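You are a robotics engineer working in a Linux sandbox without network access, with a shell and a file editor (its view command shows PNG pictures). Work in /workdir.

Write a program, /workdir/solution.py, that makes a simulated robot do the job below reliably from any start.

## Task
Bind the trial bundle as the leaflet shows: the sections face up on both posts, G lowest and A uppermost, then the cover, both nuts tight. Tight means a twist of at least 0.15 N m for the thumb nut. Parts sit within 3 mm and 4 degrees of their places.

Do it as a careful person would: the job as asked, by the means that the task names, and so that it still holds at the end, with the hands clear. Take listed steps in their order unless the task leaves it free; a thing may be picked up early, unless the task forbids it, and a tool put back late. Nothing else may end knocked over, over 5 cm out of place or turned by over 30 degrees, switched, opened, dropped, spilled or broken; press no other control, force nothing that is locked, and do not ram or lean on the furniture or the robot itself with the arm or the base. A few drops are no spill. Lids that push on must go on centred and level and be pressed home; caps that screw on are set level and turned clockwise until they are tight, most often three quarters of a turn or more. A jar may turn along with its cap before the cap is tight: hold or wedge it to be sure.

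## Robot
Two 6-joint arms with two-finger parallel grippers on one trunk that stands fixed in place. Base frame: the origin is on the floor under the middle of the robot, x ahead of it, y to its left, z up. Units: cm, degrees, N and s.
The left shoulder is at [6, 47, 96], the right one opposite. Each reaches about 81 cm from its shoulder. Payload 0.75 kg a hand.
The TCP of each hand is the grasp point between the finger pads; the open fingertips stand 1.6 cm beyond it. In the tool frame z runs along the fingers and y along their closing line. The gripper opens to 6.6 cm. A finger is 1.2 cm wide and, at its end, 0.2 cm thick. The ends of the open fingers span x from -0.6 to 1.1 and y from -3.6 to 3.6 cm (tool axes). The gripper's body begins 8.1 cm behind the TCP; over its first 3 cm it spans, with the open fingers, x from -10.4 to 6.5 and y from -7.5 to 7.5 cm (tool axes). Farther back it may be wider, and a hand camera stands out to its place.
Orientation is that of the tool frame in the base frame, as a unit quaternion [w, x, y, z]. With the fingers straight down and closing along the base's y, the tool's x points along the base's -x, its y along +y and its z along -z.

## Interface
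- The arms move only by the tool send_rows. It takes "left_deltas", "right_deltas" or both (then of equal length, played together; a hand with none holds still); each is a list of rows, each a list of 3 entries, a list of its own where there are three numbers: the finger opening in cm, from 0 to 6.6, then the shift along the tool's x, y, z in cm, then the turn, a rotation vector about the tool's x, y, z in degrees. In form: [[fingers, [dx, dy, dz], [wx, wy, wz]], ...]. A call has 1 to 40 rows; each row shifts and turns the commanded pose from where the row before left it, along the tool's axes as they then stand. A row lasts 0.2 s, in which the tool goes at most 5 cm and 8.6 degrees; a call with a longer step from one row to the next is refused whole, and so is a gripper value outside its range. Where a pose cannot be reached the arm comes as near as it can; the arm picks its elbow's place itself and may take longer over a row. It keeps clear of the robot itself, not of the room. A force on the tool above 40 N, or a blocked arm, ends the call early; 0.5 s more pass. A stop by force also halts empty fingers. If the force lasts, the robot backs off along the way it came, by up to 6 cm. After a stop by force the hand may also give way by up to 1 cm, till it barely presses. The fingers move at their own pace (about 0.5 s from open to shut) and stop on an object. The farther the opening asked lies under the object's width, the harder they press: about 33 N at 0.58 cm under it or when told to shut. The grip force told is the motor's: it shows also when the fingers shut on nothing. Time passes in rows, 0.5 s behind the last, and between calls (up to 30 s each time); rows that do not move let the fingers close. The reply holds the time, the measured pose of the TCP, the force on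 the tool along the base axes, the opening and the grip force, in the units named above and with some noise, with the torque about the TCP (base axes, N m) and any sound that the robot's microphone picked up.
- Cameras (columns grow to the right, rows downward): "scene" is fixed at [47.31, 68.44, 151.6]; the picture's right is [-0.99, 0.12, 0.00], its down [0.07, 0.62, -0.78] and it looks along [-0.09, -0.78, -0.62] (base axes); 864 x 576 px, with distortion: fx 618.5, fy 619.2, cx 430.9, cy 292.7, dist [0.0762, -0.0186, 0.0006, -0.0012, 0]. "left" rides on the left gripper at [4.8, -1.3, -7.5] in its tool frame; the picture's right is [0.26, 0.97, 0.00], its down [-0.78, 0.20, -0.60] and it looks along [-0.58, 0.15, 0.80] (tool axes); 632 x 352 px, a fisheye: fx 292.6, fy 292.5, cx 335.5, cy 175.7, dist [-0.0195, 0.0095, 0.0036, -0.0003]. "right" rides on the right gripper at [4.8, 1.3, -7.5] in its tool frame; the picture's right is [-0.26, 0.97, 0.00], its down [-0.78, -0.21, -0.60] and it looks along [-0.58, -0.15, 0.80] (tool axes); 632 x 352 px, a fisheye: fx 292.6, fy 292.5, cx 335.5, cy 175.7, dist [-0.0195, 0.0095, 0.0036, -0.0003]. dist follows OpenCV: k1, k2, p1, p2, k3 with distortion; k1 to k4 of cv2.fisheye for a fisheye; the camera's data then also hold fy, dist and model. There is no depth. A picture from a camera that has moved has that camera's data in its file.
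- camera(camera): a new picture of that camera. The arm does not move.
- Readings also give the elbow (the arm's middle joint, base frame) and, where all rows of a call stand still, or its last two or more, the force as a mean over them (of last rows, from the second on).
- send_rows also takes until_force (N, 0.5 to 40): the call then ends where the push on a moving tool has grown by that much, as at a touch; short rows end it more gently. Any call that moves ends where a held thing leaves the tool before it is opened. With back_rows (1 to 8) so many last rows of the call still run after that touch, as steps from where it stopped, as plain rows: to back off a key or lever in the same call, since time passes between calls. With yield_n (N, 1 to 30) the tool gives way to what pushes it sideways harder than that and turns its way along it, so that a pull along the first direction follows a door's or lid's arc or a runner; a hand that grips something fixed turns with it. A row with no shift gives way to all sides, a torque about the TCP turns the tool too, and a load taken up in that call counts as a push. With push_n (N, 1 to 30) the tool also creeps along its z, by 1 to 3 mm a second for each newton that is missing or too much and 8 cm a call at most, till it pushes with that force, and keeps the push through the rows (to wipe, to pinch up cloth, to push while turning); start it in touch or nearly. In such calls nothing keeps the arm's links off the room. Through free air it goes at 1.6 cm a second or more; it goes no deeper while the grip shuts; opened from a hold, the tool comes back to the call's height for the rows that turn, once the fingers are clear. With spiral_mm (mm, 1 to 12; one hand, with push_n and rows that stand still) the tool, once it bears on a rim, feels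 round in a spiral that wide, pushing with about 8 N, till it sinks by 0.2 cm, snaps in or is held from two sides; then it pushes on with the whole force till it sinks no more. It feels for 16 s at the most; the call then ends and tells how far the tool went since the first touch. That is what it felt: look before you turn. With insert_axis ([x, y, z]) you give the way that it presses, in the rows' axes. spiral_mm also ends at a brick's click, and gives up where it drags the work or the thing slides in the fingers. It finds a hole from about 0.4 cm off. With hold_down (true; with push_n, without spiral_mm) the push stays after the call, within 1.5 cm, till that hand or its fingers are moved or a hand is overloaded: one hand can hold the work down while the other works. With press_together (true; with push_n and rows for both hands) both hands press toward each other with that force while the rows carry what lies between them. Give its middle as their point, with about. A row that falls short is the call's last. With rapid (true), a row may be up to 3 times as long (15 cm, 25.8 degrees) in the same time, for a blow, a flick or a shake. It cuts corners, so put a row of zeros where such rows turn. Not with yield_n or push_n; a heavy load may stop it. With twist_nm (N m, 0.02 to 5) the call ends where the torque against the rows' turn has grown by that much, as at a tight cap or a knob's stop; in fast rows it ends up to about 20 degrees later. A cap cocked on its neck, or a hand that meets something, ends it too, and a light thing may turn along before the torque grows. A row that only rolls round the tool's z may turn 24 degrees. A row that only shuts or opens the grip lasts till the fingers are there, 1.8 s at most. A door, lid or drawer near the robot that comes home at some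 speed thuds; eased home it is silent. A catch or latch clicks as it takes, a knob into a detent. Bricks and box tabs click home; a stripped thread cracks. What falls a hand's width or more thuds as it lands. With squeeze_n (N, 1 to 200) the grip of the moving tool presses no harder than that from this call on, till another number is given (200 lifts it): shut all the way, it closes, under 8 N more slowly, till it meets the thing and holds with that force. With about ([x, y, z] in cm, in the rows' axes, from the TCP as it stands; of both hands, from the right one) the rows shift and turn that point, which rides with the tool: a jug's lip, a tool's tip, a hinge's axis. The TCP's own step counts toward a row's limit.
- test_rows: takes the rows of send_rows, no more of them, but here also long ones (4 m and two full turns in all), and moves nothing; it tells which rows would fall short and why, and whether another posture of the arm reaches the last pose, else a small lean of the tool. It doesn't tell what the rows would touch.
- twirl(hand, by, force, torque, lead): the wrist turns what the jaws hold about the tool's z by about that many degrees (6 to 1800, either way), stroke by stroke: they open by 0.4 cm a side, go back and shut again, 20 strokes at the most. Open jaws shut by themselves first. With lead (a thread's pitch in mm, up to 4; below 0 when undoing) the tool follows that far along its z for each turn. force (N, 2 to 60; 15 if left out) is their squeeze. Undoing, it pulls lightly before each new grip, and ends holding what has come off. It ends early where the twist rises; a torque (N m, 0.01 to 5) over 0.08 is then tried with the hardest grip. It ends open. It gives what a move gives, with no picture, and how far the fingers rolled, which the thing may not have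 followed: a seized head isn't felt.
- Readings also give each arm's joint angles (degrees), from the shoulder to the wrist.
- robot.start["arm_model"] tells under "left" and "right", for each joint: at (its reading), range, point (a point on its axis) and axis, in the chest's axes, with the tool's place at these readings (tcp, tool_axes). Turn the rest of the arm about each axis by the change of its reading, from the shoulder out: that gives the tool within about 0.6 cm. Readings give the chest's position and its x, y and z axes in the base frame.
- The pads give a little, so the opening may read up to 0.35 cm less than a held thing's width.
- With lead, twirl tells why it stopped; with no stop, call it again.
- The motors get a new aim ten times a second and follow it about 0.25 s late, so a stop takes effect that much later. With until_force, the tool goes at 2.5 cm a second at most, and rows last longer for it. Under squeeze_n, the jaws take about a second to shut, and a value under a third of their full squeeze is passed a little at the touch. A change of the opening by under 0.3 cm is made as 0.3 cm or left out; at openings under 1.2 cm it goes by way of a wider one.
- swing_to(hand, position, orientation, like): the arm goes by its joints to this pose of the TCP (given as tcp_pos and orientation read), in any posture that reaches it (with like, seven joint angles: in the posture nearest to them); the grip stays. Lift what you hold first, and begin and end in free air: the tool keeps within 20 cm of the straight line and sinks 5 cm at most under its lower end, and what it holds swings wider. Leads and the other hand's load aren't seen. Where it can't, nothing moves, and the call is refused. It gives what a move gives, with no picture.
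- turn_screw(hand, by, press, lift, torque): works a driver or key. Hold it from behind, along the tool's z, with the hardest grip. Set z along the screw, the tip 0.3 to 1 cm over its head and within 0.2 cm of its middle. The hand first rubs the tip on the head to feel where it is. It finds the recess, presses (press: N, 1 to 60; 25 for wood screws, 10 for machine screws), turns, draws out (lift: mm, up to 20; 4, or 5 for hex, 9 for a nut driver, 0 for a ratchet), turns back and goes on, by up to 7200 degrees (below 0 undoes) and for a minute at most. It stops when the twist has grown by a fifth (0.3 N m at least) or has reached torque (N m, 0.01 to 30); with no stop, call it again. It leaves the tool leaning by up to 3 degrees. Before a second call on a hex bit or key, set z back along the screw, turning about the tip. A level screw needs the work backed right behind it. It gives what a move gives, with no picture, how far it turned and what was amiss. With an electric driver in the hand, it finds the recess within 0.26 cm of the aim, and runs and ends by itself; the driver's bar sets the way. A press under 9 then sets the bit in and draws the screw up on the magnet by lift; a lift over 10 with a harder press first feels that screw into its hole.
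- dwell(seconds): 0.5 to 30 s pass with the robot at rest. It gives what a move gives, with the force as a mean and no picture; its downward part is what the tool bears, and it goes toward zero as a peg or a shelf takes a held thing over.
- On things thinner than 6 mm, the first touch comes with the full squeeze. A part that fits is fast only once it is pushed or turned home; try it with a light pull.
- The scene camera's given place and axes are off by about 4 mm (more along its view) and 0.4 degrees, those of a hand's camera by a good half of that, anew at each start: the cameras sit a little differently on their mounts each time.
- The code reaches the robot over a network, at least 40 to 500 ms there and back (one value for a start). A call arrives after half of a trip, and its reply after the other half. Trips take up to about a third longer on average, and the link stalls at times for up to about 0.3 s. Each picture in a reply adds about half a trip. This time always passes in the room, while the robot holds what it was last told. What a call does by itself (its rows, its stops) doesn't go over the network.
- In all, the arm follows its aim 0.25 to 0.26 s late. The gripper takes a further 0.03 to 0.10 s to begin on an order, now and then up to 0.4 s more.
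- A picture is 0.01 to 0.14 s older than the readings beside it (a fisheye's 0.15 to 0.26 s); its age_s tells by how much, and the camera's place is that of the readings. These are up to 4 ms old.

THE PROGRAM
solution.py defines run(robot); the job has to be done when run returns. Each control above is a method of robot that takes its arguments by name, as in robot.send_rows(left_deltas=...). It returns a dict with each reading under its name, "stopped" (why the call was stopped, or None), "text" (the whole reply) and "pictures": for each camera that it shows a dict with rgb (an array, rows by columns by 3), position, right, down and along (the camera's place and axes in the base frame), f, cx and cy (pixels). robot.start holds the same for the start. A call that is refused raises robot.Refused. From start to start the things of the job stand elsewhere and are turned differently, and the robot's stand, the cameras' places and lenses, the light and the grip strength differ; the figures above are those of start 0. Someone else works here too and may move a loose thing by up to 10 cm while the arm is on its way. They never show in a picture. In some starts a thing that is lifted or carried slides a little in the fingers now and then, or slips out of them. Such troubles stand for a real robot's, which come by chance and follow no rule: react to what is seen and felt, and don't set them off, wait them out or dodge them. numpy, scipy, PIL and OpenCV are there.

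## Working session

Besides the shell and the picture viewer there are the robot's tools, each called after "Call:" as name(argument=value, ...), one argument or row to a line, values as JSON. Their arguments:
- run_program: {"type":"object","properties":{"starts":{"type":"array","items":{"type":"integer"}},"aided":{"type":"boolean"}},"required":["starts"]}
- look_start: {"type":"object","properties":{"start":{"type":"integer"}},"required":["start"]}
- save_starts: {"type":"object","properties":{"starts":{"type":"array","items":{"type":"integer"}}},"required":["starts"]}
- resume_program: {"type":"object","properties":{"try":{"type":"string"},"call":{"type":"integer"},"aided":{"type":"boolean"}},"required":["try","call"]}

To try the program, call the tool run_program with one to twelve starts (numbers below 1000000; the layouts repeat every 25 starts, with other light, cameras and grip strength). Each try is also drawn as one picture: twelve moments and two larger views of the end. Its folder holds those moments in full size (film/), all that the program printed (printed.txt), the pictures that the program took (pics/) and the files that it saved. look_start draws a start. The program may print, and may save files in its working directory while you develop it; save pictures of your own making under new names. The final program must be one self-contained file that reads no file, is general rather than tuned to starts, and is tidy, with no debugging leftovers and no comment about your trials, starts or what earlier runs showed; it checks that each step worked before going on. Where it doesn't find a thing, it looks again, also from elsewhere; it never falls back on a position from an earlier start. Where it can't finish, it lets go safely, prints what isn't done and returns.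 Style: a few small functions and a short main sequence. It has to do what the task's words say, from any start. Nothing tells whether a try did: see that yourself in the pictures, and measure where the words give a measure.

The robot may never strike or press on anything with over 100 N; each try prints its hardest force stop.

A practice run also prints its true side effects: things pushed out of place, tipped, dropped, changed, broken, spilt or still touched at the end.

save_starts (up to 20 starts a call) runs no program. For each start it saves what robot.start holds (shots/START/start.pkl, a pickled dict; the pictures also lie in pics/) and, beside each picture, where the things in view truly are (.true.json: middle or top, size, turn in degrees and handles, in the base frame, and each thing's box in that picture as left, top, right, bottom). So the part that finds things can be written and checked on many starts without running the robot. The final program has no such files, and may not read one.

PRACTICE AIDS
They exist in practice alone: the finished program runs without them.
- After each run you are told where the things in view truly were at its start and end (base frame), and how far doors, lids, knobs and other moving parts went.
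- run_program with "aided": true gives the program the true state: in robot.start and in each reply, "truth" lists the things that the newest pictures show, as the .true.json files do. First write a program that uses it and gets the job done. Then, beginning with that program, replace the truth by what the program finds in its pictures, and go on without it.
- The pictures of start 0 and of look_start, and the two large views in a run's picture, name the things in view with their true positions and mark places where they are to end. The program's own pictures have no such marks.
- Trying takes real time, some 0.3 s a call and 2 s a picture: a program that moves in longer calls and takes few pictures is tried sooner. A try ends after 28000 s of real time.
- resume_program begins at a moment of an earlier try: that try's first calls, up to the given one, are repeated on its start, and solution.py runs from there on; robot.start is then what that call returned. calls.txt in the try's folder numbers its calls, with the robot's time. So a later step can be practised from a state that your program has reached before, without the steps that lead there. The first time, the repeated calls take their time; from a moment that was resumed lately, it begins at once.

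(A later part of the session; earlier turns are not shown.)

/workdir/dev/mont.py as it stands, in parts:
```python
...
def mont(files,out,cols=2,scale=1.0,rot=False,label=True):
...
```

Call:
run_program(
  starts=[687,688,689,690,691,692,693,694,695,696,697,698],
)

```text
start 687: the program ran to its end; ended at 1520 s after 806 calls; force stops 0; side effects: none; picture: runs/070_start687/film.png
truly, at the start (base frame, cm): costs section middle [43.0, 12.0, 83.5], turned -180.0 degrees; exhibits section middle [35.1, -39.5, 83.5], turned 25.0 degrees; letters section middle [43.0, 23.0, 83.5], turned -180.0 degrees; reports section middle [39.7, -49.5, 83.5], turned 25.0 degrees; statements section middle [43.1, 6.5, 83.5], turned -180.0 degrees; orders section middle [37.4, -44.5, 83.5], turned 25.0 degrees; pleadings section middle [43.0, 17.5, 83.5], turned -180.0 degrees; front cover middle [42.0, -54.5, 83.1], turned 25.0 degrees; thumb nut middle [26.7, -26.8, 74.6], turned 46.0 degrees; thumb nut middle [18.3, -4.2, 74.6], turned -104.0 degrees; back board middle [38.5, -15.0, 82.7], turned -90.0 degrees; paper sorter middle [43.0, 14.8, 76.5], turned -90.0 degrees; leaflet middle [69.0, -15.8, 87.3], turned -85.0 degrees; paper sorter middle [38.6, -47.0, 76.5], turned -65.0 degrees
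truly, at the end (base frame, cm): costs section middle [37.9, -14.9, 80.5], turned -90.0 degrees; exhibits section middle [37.8, -15.0, 81.0], turned -90.0 degrees; letters section middle [37.8, -14.9, 81.5], turned -90.0 degrees; reports section middle [37.8, -14.8, 82.2], turned -91.0 degrees; statements section middle [37.9, -14.8, 82.8], turned -91.0 degrees; orders section middle [37.8, -14.9, 83.4], turned -90.0 degrees; pleadings section middle [37.9, -14.8, 83.8], turned -91.0 degrees; front cover middle [38.6, -14.9, 84.2], turned -90.0 degrees; thumb nut middle [44.8, -10.9, 84.9], turned -8.0 degrees; thumb nut middle [44.7, -19.0, 84.9], turned 33.0 degrees
The bundle is bound.

start 688: the program ran to its end; ended at 1609 s after 965 calls; force stops 0; side effects: none; picture: runs/070_start688/film.png
truly, at the start (base frame, cm): costs section middle [39.6, 18.1, 83.5], turned 154.0 degrees; exhibits section middle [52.2, -34.0, 83.5], turned 6.0 degrees; letters section middle [44.4, 28.0, 83.5], turned 154.0 degrees; reports section middle [53.3, -45.0, 83.5], turned 6.0 degrees; statements section middle [37.2, 13.2, 83.5], turned 154.0 degrees; orders section middle [52.8, -39.5, 83.5], turned 6.0 degrees; pleadings section middle [42.0, 23.1, 83.5], turned 154.0 degrees; front cover middle [53.9, -50.4, 83.1], turned 6.0 degrees; thumb nut middle [33.4, -7.8, 74.6], turned -97.0 degrees; thumb nut middle [36.0, -22.8, 74.6], turned -71.0 degrees; back board middle [48.5, -10.0, 82.7], turned -90.0 degrees; paper sorter middle [40.8, 20.6, 76.5], turned -116.0 degrees; leaflet middle [69.3, -2.7, 87.3], turned -93.0 degrees
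truly, at the end (base frame, cm): costs section middle [47.8, -10.1, 80.5], turned -90.0 degrees; exhibits section middle [47.8, -9.9, 80.9], turned -91.0 degrees; letters section middle [47.8, -9.9, 81.5], turned -91.0 degrees; reports section middle [47.8, -9.9, 82.2], turned -91.0 degrees; statements section middle [47.8, -10.0, 82.8], turned -91.0 degrees; orders section middle [47.8, -9.9, 83.4], turned -91.0 degrees; pleadings section middle [47.8, -10.0, 83.8], turned -90.0 degrees; front cover middle [48.5, -9.9, 84.2], turned -91.0 degrees; thumb nut middle [54.7, -14.1, 84.9], turned 176.0 degrees; thumb nut middle [54.7, -6.1, 84.9], turned -145.0 degrees
The bundle is bound.

start 689: the program ran to its end; ended at 1859 s after 837 calls; force stops 0; side effects: none; picture: runs/070_start689/film.png
truly, at the start (base frame, cm): costs section middle [43.0, 7.1, 83.5], turned 147.0 degrees; exhibits section middle [41.6, -40.7, 83.5], turned -20.0 degrees; letters section middle [49.0, 16.3, 83.5], turned 147.0 degrees; reports section middle [37.9, -51.1, 83.5], turned -20.0 degrees; statements section middle [39.9, 2.5, 83.5], turned 147.0 degrees; orders section middle [39.7, -45.9, 83.5], turned -20.0 degrees; pleadings section middle [46.0, 11.7, 83.5], turned 147.0 degrees; front cover middle [36.1, -56.3, 83.1], turned -20.0 degrees; thumb nut middle [34.3, -15.5, 74.6], turned -54.0 degrees; thumb nut middle [28.9, -22.8, 74.6], turned 153.0 degrees; back board middle [43.5, -20.0, 82.7], turned -90.0 degrees; paper sorter middle [44.5, 9.4, 76.5], turned -123.0 degrees; paper sorter middle [38.8, -48.5, 76.5], turned -110.0 degrees
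truly, at the end (base frame, cm): costs section middle [42.8, -20.0, 80.5], turned -90.0 degrees; exhibits section middle [42.9, -19.9, 80.9], turned -90.0 degrees; letters section middle [42.8, -19.8, 81.5], turned -91.0 degrees; reports section middle [42.9, -19.8, 82.2], turned -90.0 degrees; statements section middle [42.8, -19.8, 82.8], turned -90.0 degrees; orders section middle [42.9, -19.8, 83.4], turned -90.0 degrees; pleadings section middle [42.9, -19.9, 83.8], turned -90.0 degrees; front cover middle [43.6, -19.9, 84.2], turned -90.0 degrees; thumb nut middle [49.7, -23.9, 84.9], turned -108.0 degrees; thumb nut middle [49.8, -15.9, 84.9], turned 62.0 degrees
The bundle is bound.

start 690: the program ran to its end; ended at 1559 s after 838 calls; force stops 0; side effects: none; picture: runs/070_start690/film.png
truly, at the start (base frame, cm): costs section middle [47.6, 12.5, 83.5], turned -152.0 degrees; exhibits section middle [44.9, -35.5, 83.5], turned -5.0 degrees; letters section middle [42.4, 22.2, 83.5], turned -152.0 degrees; reports section middle [44.0, -46.4, 83.5], turned -5.0 degrees; statements section middle [50.2, 7.6, 83.5], turned -152.0 degrees; orders section middle [44.4, -40.9, 83.5], turned -5.0 degrees; pleadings section middle [45.0, 17.3, 83.5], turned -152.0 degrees; front cover middle [43.5, -51.9, 83.1], turned -5.0 degrees; thumb nut middle [29.0, -18.4, 74.6], turned -76.0 degrees; thumb nut middle [33.4, -2.5, 74.6], turned -19.0 degrees; back board middle [43.5, -15.0, 82.7], turned -90.0 degrees; paper sorter middle [46.3, 14.9, 76.5], turned -62.0 degrees; paper sorter middle [44.2, -43.7, 76.5], turned -95.0 degrees; leaflet middle [72.6, -14.3, 87.3], turned -94.0 degrees
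truly, at the end (base frame, cm): costs section middle [42.9, -15.0, 80.5], turned -90.0 degrees; exhibits section middle [42.9, -15.0, 81.0], turned -90.0 degrees; letters section middle [42.9, -15.0, 81.5], turned -90.0 degrees; reports section middle [42.9, -15.0, 82.2], turned -90.0 degrees; statements section middle [42.9, -14.9, 82.8], turned -90.0 degrees; orders section middle [42.9, -15.0, 83.4], turned -90.0 degrees; pleadings section middle [42.9, -14.9, 83.8], turned -90.0 degrees; front cover middle [43.6, -15.0, 84.2], turned -89.0 degrees; thumb nut middle [49.8, -11.0, 84.9], turned -177.0 degrees; thumb nut middle [49.8, -19.0, 84.9], turned -30.0 degrees
The bundle is bound.

start 691: the program ran to its end; ended at 1584 s after 823 calls; force stops 0; side effects: none; picture: runs/070_start691/film.png
truly, at the start (base frame, cm): costs section middle [48.8, 8.5, 83.5], turned -165.0 degrees; exhibits section middle [52.8, -44.0, 83.5], turned -5.0 degrees; letters section middle [45.9, 19.1, 83.5], turned -165.0 degrees; reports section middle [51.8, -55.0, 83.5], turned -5.0 degrees; statements section middle [50.2, 3.2, 83.5], turned -165.0 degrees; orders section middle [52.3, -49.5, 83.5], turned -5.0 degrees; pleadings section middle [47.3, 13.8, 83.5], turned -165.0 degrees; front cover middle [51.3, -60.5, 83.1], turned -5.0 degrees; thumb nut middle [26.9, -19.9, 74.6], turned -21.0 degrees; thumb nut middle [29.8, -9.1, 74.6], turned -149.0 degrees; paper sorter middle [48.1, 11.2, 76.5], turned -75.0 degrees; back board middle [43.5, -20.0, 82.7], turned -90.0 degrees
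truly, at the end (base frame, cm): costs section middle [42.8, -19.9, 80.5], turned -90.0 degrees; exhibits section middle [42.8, -19.9, 81.0], turned -90.0 degrees; letters section middle [42.8, -19.9, 81.5], turned -90.0 degrees; reports section middle [42.8, -19.9, 82.2], turned -90.0 degrees; statements section middle [42.8, -20.0, 82.8], turned -90.0 degrees; orders section middle [42.8, -20.0, 83.4], turned -89.0 degrees; pleadings section middle [42.8, -19.9, 83.8], turned -90.0 degrees; front cover middle [43.6, -19.9, 84.2], turned -90.0 degrees; thumb nut middle [49.7, -15.9, 84.9], turned -134.0 degrees; thumb nut middle [49.7, -23.9, 84.9], turned -166.0 degrees
The bundle is bound.

start 692: the program ran to its end; ended at 1534 s after 818 calls; force stops 0; side effects: none; picture: runs/070_start692/film.png
truly, at the start (base frame, cm): costs section middle [39.0, 6.1, 83.5], turned 158.0 degrees; exhibits section middle [49.0, -42.0, 83.5], turned -30.0 degrees; letters section middle [43.3, 16.2, 83.5], turned 158.0 degrees; reports section middle [43.5, -51.5, 83.5], turned -30.0 degrees; statements section middle [36.9, 1.0, 83.5], turned 158.0 degrees; orders section middle [46.2, -46.8, 83.5], turned -30.0 degrees; pleadings section middle [41.1, 11.2, 83.5], turned 158.0 degrees; front cover middle [40.8, -56.3, 83.1], turned -30.0 degrees; thumb nut middle [28.3, -17.5, 74.6], turned 178.0 degrees; thumb nut middle [31.8, -23.1, 74.6], turned -36.0 degrees; paper sorter middle [40.1, 8.6, 76.5], turned -112.0 degrees; back board middle [43.5, -20.0, 82.7], turned -90.0 degrees
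truly, at the end (base frame, cm): costs section middle [42.8, -19.9, 80.5], turned -90.0 degrees; exhibits section middle [42.8, -19.9, 81.0], turned -90.0 degrees; letters section middle [42.8, -19.9, 81.5], turned -90.0 degrees; reports section middle [42.8, -19.9, 82.2], turned -90.0 degrees; statements section middle [42.9, -19.8, 82.8], turned -90.0 degrees; orders section middle [42.9, -19.9, 83.4], turned -90.0 degrees; pleadings section middle [42.8, -20.0, 83.8], turned -89.0 degrees; front cover middle [43.6, -19.9, 84.2], turned -90.0 degrees; thumb nut middle [49.7, -23.9, 84.9], turned 118.0 degrees; thumb nut middle [49.7, -15.9, 84.9], turned -126.0 degrees
The bundle is bound.

start 693: the program ran to its end; ended at 1551 s after 883 calls; force stops 0; side effects: none; picture: runs/070_start693/film.png
truly, at the start (base frame, cm): costs section middle [36.7, 11.3, 83.5], turned 179.0 degrees; exhibits section middle [47.3, -35.1, 83.5], turned -32.0 degrees; letters section middle [36.9, 22.3, 83.5], turned 179.0 degrees; reports section middle [41.5, -44.4, 83.5], turned -32.0 degrees; statements section middle [36.7, 5.8, 83.5], turned 179.0 degrees; orders section middle [44.4, -39.7, 83.5], turned -32.0 degrees; pleadings section middle [36.8, 16.8, 83.5], turned 179.0 degrees; front cover middle [38.6, -49.1, 83.1], turned -32.0 degrees; thumb nut middle [45.1, 0.8, 74.6], turned 108.0 degrees; thumb nut middle [31.3, -3.2, 74.6], turned 147.0 degrees; paper sorter middle [36.8, 14.0, 76.5], turned -91.0 degrees; back board middle [48.5, -15.0, 82.7], turned -90.0 degrees
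truly, at the end (base frame, cm): costs section middle [47.8, -15.1, 80.5], turned -90.0 degrees; exhibits section middle [47.8, -15.1, 80.9], turned -90.0 degrees; letters section middle [47.8, -15.1, 81.5], turned -90.0 degrees; reports section middle [47.7, -15.0, 82.2], turned -90.0 degrees; statements section middle [47.7, -15.0, 82.8], turned -90.0 degrees; orders section middle [47.7, -15.0, 83.4], turned -90.0 degrees; pleadings section middle [47.8, -15.0, 83.8], turned -90.0 degrees; front cover middle [48.5, -15.0, 84.2], turned -91.0 degrees; thumb nut middle [54.7, -11.1, 84.9], turned 23.0 degrees; thumb nut middle [54.7, -19.1, 84.9], turned 58.0 degrees
The bundle is bound.

start 694: the program ran to its end; ended at 1907 s after 920 calls; force stops 0; side effects: none; picture: runs/070_start694/film.png
truly, at the start (base frame, cm): costs section middle [41.1, 7.3, 83.5], turned -176.0 degrees; exhibits section middle [42.4, -41.2, 83.5], turned 4.0 degrees; letters section middle [40.3, 18.3, 83.5], turned -176.0 degrees; reports section middle [43.1, -52.2, 83.5], turned 4.0 degrees; statements section middle [41.5, 1.8, 83.5], turned -176.0 degrees; orders section middle [42.8, -46.7, 83.5], turned 4.0 degrees; pleadings section middle [40.7, 12.8, 83.5], turned -176.0 degrees; front cover middle [43.5, -57.7, 83.1], turned 4.0 degrees; thumb nut middle [40.9, -5.0, 74.6], turned -129.0 degrees; thumb nut middle [61.0, -36.4, 74.6], turned 0.0 degrees; paper sorter middle [40.9, 10.1, 76.5], turned -86.0 degrees; back board middle [53.5, -20.0, 82.7], turned -90.0 degrees
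truly, at the end (base frame, cm): costs section middle [52.9, -20.0, 80.4], turned -90.0 degrees; exhibits section middle [52.9, -20.0, 80.9], turned -90.0 degrees; letters section middle [52.9, -20.0, 81.5], turned -90.0 degrees; reports section middle [52.9, -20.0, 82.2], turned -90.0 degrees; statements section middle [52.9, -20.0, 82.8], turned -90.0 degrees; orders section middle [52.9, -19.9, 83.4], turned -90.0 degrees; pleadings section middle [52.9, -19.9, 83.8], turned -90.0 degrees; front cover middle [53.6, -19.8, 84.2], turned -90.0 degrees; thumb nut middle [59.8, -23.9, 84.9], turned -156.0 degrees; thumb nut middle [59.8, -15.9, 84.9], turned 116.0 degrees
The bundle is bound.

start 695: the program ran to its end; ended at 1743 s after 809 calls; force stops 0; side effects: none; picture: runs/070_start695/film.png
truly, at the start (base frame, cm): costs section middle [37.3, 13.5, 83.5], turned -176.0 degrees; exhibits section middle [42.6, -38.9, 83.5], turned 21.0 degrees; letters section middle [36.6, 24.4, 83.5], turned -176.0 degrees; reports section middle [46.5, -49.2, 83.5], turned 21.0 degrees; statements section middle [37.6, 8.0, 83.5], turned -176.0 degrees; orders section middle [44.6, -44.1, 83.5], turned 21.0 degrees; pleadings section middle [36.9, 19.0, 83.5], turned -176.0 degrees; front cover middle [48.4, -54.4, 83.1], turned 21.0 degrees; thumb nut middle [23.7, -11.1, 74.6], turned 84.0 degrees; thumb nut middle [37.7, -31.4, 74.6], turned -2.0 degrees; paper sorter middle [37.1, 16.2, 76.5], turned -86.0 degrees; paper sorter middle [45.5, -46.7, 76.5], turned -69.0 degrees; back board middle [38.5, -15.0, 82.7], turned -90.0 degrees
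truly, at the end (base frame, cm): costs section middle [37.7, -15.1, 80.5], turned -90.0 degrees; exhibits section middle [37.7, -15.1, 80.9], turned -90.0 degrees; letters section middle [37.8, -15.2, 81.5], turned -90.0 degrees; reports section middle [37.7, -15.1, 82.2], turned -90.0 degrees; statements section middle [37.7, -15.0, 82.8], turned -90.0 degrees; orders section middle [37.7, -15.1, 83.4], turned -90.0 degrees; pleadings section middle [37.7, -15.1, 83.8], turned -90.0 degrees; front cover middle [38.4, -15.0, 84.2], turned -90.0 degrees; thumb nut middle [44.6, -19.1, 84.9], turned -161.0 degrees; thumb nut middle [44.6, -11.1, 84.9], turned 171.0 degrees
The bundle is bound.

start 696: the program ran to its end; ended at 1532 s after 782 calls; force stops 0; side effects: none; picture: runs/070_start696/film.png
truly, at the start (base frame, cm): costs section middle [43.9, 8.8, 83.5], turned 173.0 degrees; exhibits section middle [51.8, -44.3, 83.5], turned -13.0 degrees; letters section middle [45.2, 19.7, 83.5], turned 173.0 degrees; reports section middle [49.4, -55.0, 83.5], turned -13.0 degrees; statements section middle [43.3, 3.3, 83.5], turned 173.0 degrees; orders section middle [50.6, -49.7, 83.5], turned -13.0 degrees; pleadings section middle [44.6, 14.2, 83.5], turned 173.0 degrees; front cover middle [48.2, -60.4, 83.1], turned -13.0 degrees; thumb nut middle [31.3, -14.4, 74.6], turned 172.0 degrees; thumb nut middle [51.7, -35.6, 74.6], turned -94.0 degrees; back board middle [43.5, -20.0, 82.7], turned -90.0 degrees; paper sorter middle [44.3, 11.5, 76.5], turned -97.0 degrees
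truly, at the end (base frame, cm): costs section middle [42.8, -20.0, 80.5], turned -90.0 degrees; exhibits section middle [42.7, -20.0, 80.9], turned -90.0 degrees; letters section middle [42.7, -20.0, 81.5], turned -90.0 degrees; reports section middle [42.7, -20.0, 82.2], turned -90.0 degrees; statements section middle [42.8, -19.9, 82.8], turned -90.0 degrees; orders section middle [42.7, -19.9, 83.4], turned -90.0 degrees; pleadings section middle [42.7, -19.8, 83.8], turned -91.0 degrees; front cover middle [43.4, -19.8, 84.2], turned -91.0 degrees; thumb nut middle [49.6, -24.0, 84.9], turned 113.0 degrees; thumb nut middle [49.7, -16.0, 84.9], turned 73.0 degrees
The bundle is bound.

start 697: the program ran to its end; ended at 1687 s after 818 calls; force stops 0; side effects: none; picture: runs/070_start697/film.png
truly, at the start (base frame, cm): costs section middle [49.6, 8.7, 83.5], turned 171.0 degrees; exhibits section middle [43.1, -42.6, 83.5], turned 37.0 degrees; letters section middle [51.3, 19.5, 83.5], turned 171.0 degrees; reports section middle [49.8, -51.4, 83.5], turned 37.0 degrees; statements section middle [48.7, 3.2, 83.5], turned 171.0 degrees; orders section middle [46.5, -47.0, 83.5], turned 37.0 degrees; pleadings section middle [50.4, 14.1, 83.5], turned 171.0 degrees; front cover middle [53.1, -55.8, 83.1], turned 37.0 degrees; thumb nut middle [42.1, -4.4, 74.6], turned 55.0 degrees; thumb nut middle [31.4, -11.5, 74.6], turned 6.0 degrees; back board middle [43.5, -20.0, 82.7], turned -90.0 degrees; paper sorter middle [50.0, 11.4, 76.5], turned -99.0 degrees
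truly, at the end (base frame, cm): costs section middle [42.7, -19.9, 80.5], turned -90.0 degrees; exhibits section middle [42.7, -20.0, 81.0], turned -90.0 degrees; letters section middle [42.8, -19.9, 81.6], turned -90.0 degrees; reports section middle [42.7, -19.9, 82.2], turned -90.0 degrees; statements section middle [42.8, -19.9, 82.8], turned -90.0 degrees; orders section middle [42.8, -19.9, 83.4], turned -90.0 degrees; pleadings section middle [42.8, -19.9, 83.8], turned -90.0 degrees; front cover middle [43.5, -19.9, 84.2], turned -90.0 degrees; thumb nut middle [49.7, -15.9, 84.9], turned 63.0 degrees; thumb nut middle [49.6, -23.9, 84.9], turned -20.0 degrees
The bundle is bound.

start 698: the program ran to its end; ended at 1558 s after 844 calls; force stops 0; side effects: none; picture: runs/070_start698/film.png
truly, at the start (base frame, cm): costs section middle [44.2, 14.5, 83.5], turned -179.0 degrees; exhibits section middle [46.1, -39.5, 83.5], turned 13.0 degrees; letters section middle [43.9, 25.5, 83.5], turned -179.0 degrees; reports section middle [48.6, -50.2, 83.5], turned 13.0 degrees; statements section middle [44.3, 9.0, 83.5], turned -179.0 degrees; orders section middle [47.3, -44.8, 83.5], turned 13.0 degrees; pleadings section middle [44.1, 20.0, 83.5], turned -179.0 degrees; front cover middle [49.9, -55.5, 83.1], turned 13.0 degrees; thumb nut middle [31.6, -25.4, 74.6], turned 154.0 degrees; thumb nut middle [36.2, -13.9, 74.6], turned 75.0 degrees; paper sorter middle [48.0, -47.5, 76.5], turned -77.0 degrees; paper sorter middle [44.1, 17.3, 76.5], turned -89.0 degrees
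truly, at the end (base frame, cm): costs section middle [47.8, -15.0, 80.5], turned -90.0 degrees; exhibits section middle [47.7, -14.9, 81.0], turned -90.0 degrees; letters section middle [47.7, -14.9, 81.5], turned -90.0 degrees; reports section middle [47.7, -14.9, 82.2], turned -90.0 degrees; statements section middle [47.8, -14.9, 82.8], turned -90.0 degrees; orders section middle [47.7, -14.9, 83.4], turned -90.0 degrees; pleadings section middle [47.7, -14.8, 83.8], turned -90.0 degrees; front cover middle [48.5, -14.8, 84.2], turned -91.0 degrees; thumb nut middle [54.7, -10.9, 84.9], turned 86.0 degrees; thumb nut middle [54.6, -18.9, 84.9], turned 28.0 degrees
The bundle is bound.
```

```bash
cd /workdir && cmp solution.py keep/final_070.py && echo same && ls runs/070_start687 runs/070_start687/film && cat dev/mont.py
```

```text
same
runs/070_start687:
calls.txt
film
film.png
pics
printed.txt
solution.py

runs/070_start687/film:
00_0s.png
01_57s.png
02_99s.png
03_159s.png
04_232s.png
05_371s.png
06_513s.png
07_751s.png
08_877s.png
09_1098s.png
10_1283s.png
11_1520s.png
import sys, cv2, numpy as np
def mont(files,out,cols=2,scale=1.0,rot=False,label=True):
    ims=[]
    for f in files:
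        im=cv2.imread(f) if isinstance(f,str) else f
        if rot: im=im[::-1,::-1].copy()
        if scale!=1: im=cv2.resize(im,None,fx=scale,fy=scale,interpolation=cv2.INTER_CUBIC if scale>1 else cv2.INTER_AREA)
        if isinstance(f,str) and label: cv2.putText(im,f.split('/')[-1],(5,18),0,0.55,(0,255,255),1)
        ims.append(im)
    H=max(i.shape[0] for i in ims); W=max(i.shape[1] for i in ims)
    ims=[cv2.copyMakeBorder(i,0,H-i.shape[0],0,W-i.shape[1],0) for i in ims]
    while len(ims)%cols: ims.append(np.zeros_like(ims[0]))
    cv2.imwrite(out,np.vstack([np.hstack(ims[i:i+cols]) for i in range(0,len(ims),cols)]))
if __name__=='__main__':
    mont(sys.argv[5:],sys.argv[1],int(sys.argv[2]),float(sys.argv[3]),sys.argv[4]=='1')
```

View /workdir/runs/070_start688/film.png

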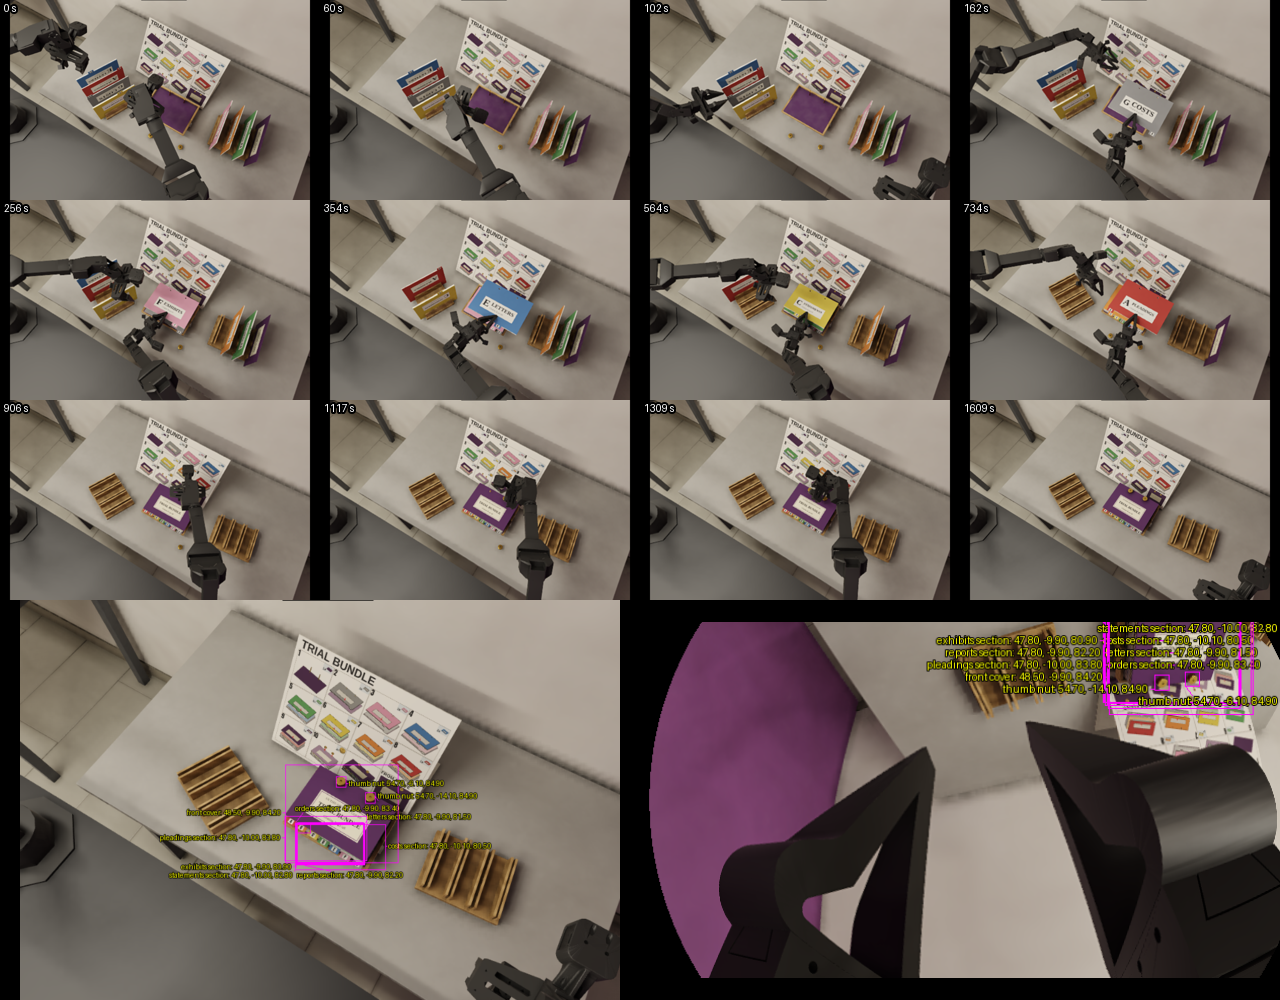

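```bash
cd /workdir && python3 - <<'E'
import sys,glob,cv2; sys.path.insert(0,'dev')
from mont import mont
ims=[]
for s in range(687,699):
    im=cv2.imread(sorted(glob.glob(f'runs/070_start{s}/film/*.png'))[-1]); h,w=im.shape[:2]
    im=cv2.resize(im[int(.08*h):int(.9*h),int(.2*w):int(.9*w)],(500,380),interpolation=cv2.INTER_CUBIC)
    cv2.putText(im,str(s),(5,22),0,.8,(0,255,255),2); ims.append(im)
mont(ims,'/tmp/ends070.jpg',4)
E
for s in $(seq 687 698); do echo -n "$s pics: "; ls runs/070_start$s/pics/*.png | sed 's/.*_//; s/.png//' | cut -c1 | tr -d '\n'; echo; done
```

```text
687 pics: lrsslllrrrrllrllllllrlllllllrlllllllrlllllllrllllllrlllllllrllllllllrllllllrrrrrrrrrrrr
688 pics: lrsslllrrrrllrlllllllrllllllllrllllllrlllllllrllllllrlllllllrlllllllrllllllrrrrrrrrrr
689 pics: lrsslllrrrrllrllllllrlllllllrllllllrlllllllrllllllrlllllllrllllllrlllllllllrrrrrrrrrrrr
690 pics: lrsslllrrrrrllrllllllrlllllllrllllllrlllllllrllllllrllllllllrllllllrllllllrrrrrrrrrrrrrr
691 pics: lrsslllrrrrllrllllllrlllllllrllllllrlllllllrllllllrllllllllrllllllrlllllllrrrrrrrrrr
692 pics: lrsslllrrrrllrllllllrllllllllrlllllllrlllllllrlllllllrllllllllrllllllrllllllrrrrrrrrrr
693 pics: lrsslllrrrrllrlllllllrlllllllrllllllrlllllllrllllllrlllllllrllllllrllllllrrrrrrrrllrrrr
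694 pics: lrsslllrrrrllrlllllllllrlllllllrllllllrlllllllrlllllllrlllllllrllllllrllllllrrrrrrrrrrr
695 pics: lrsslllrrrrllrllllllrlllllllrllllllrllllllllrlllllllrlllllllrllllllrllllllrrrrrrrrrrr
696 pics: lrsslllrrrrllrllllllrllllllllrllllllrllllllllrllllllrlllllllrllllllrllllllrrrrrrrrrrr
697 pics: lrsslllrrrrllrlllllllrllllllllrllllllrlllllllrllllllrlllllllrllllllrlllllllrrrrrrrrrrrr
698 pics: lrsslllrrrrllrlllllllrlllllllrllllllrlllllllrllllllllrlllllllrllllllrllllllrrrrrrrrrr
```

View /tmp/ends070.jpg

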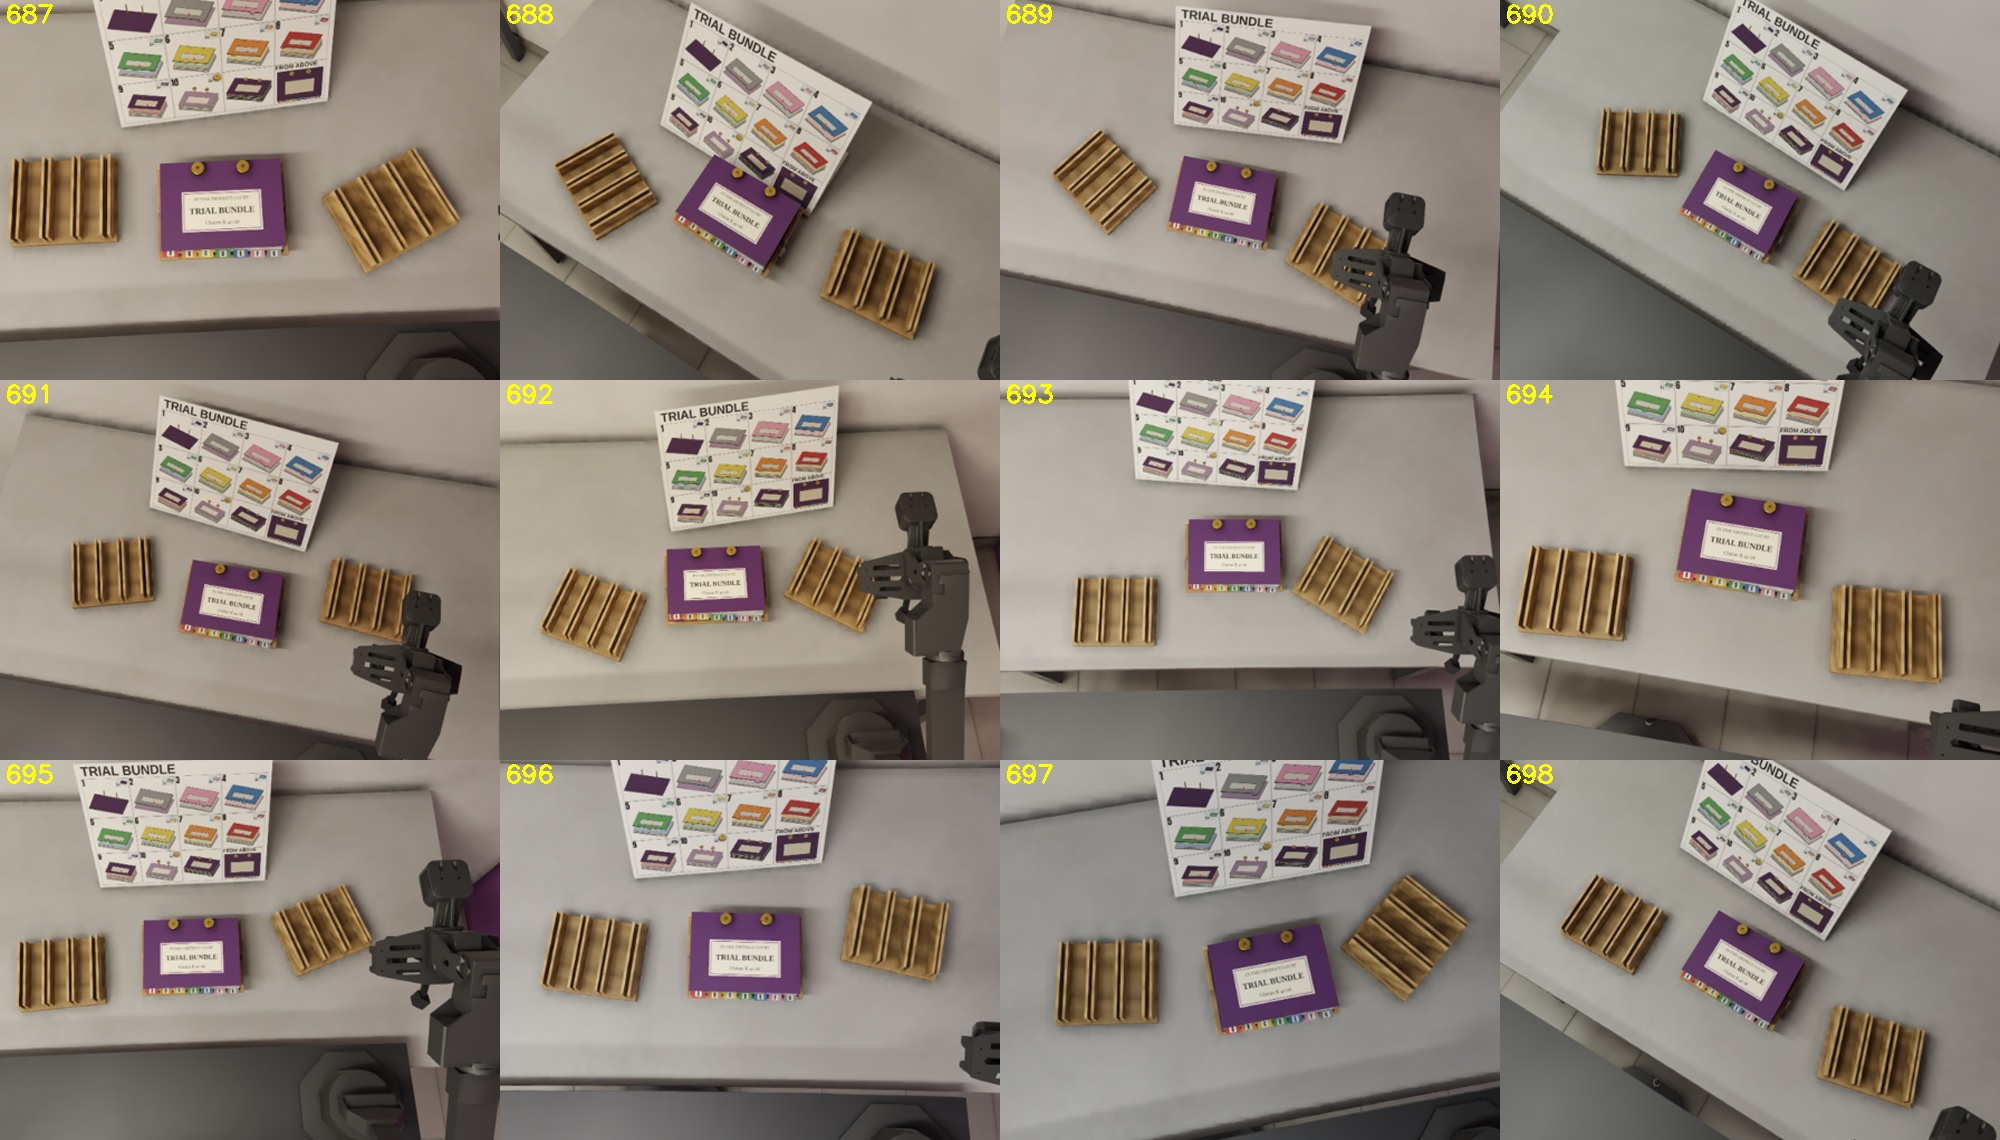

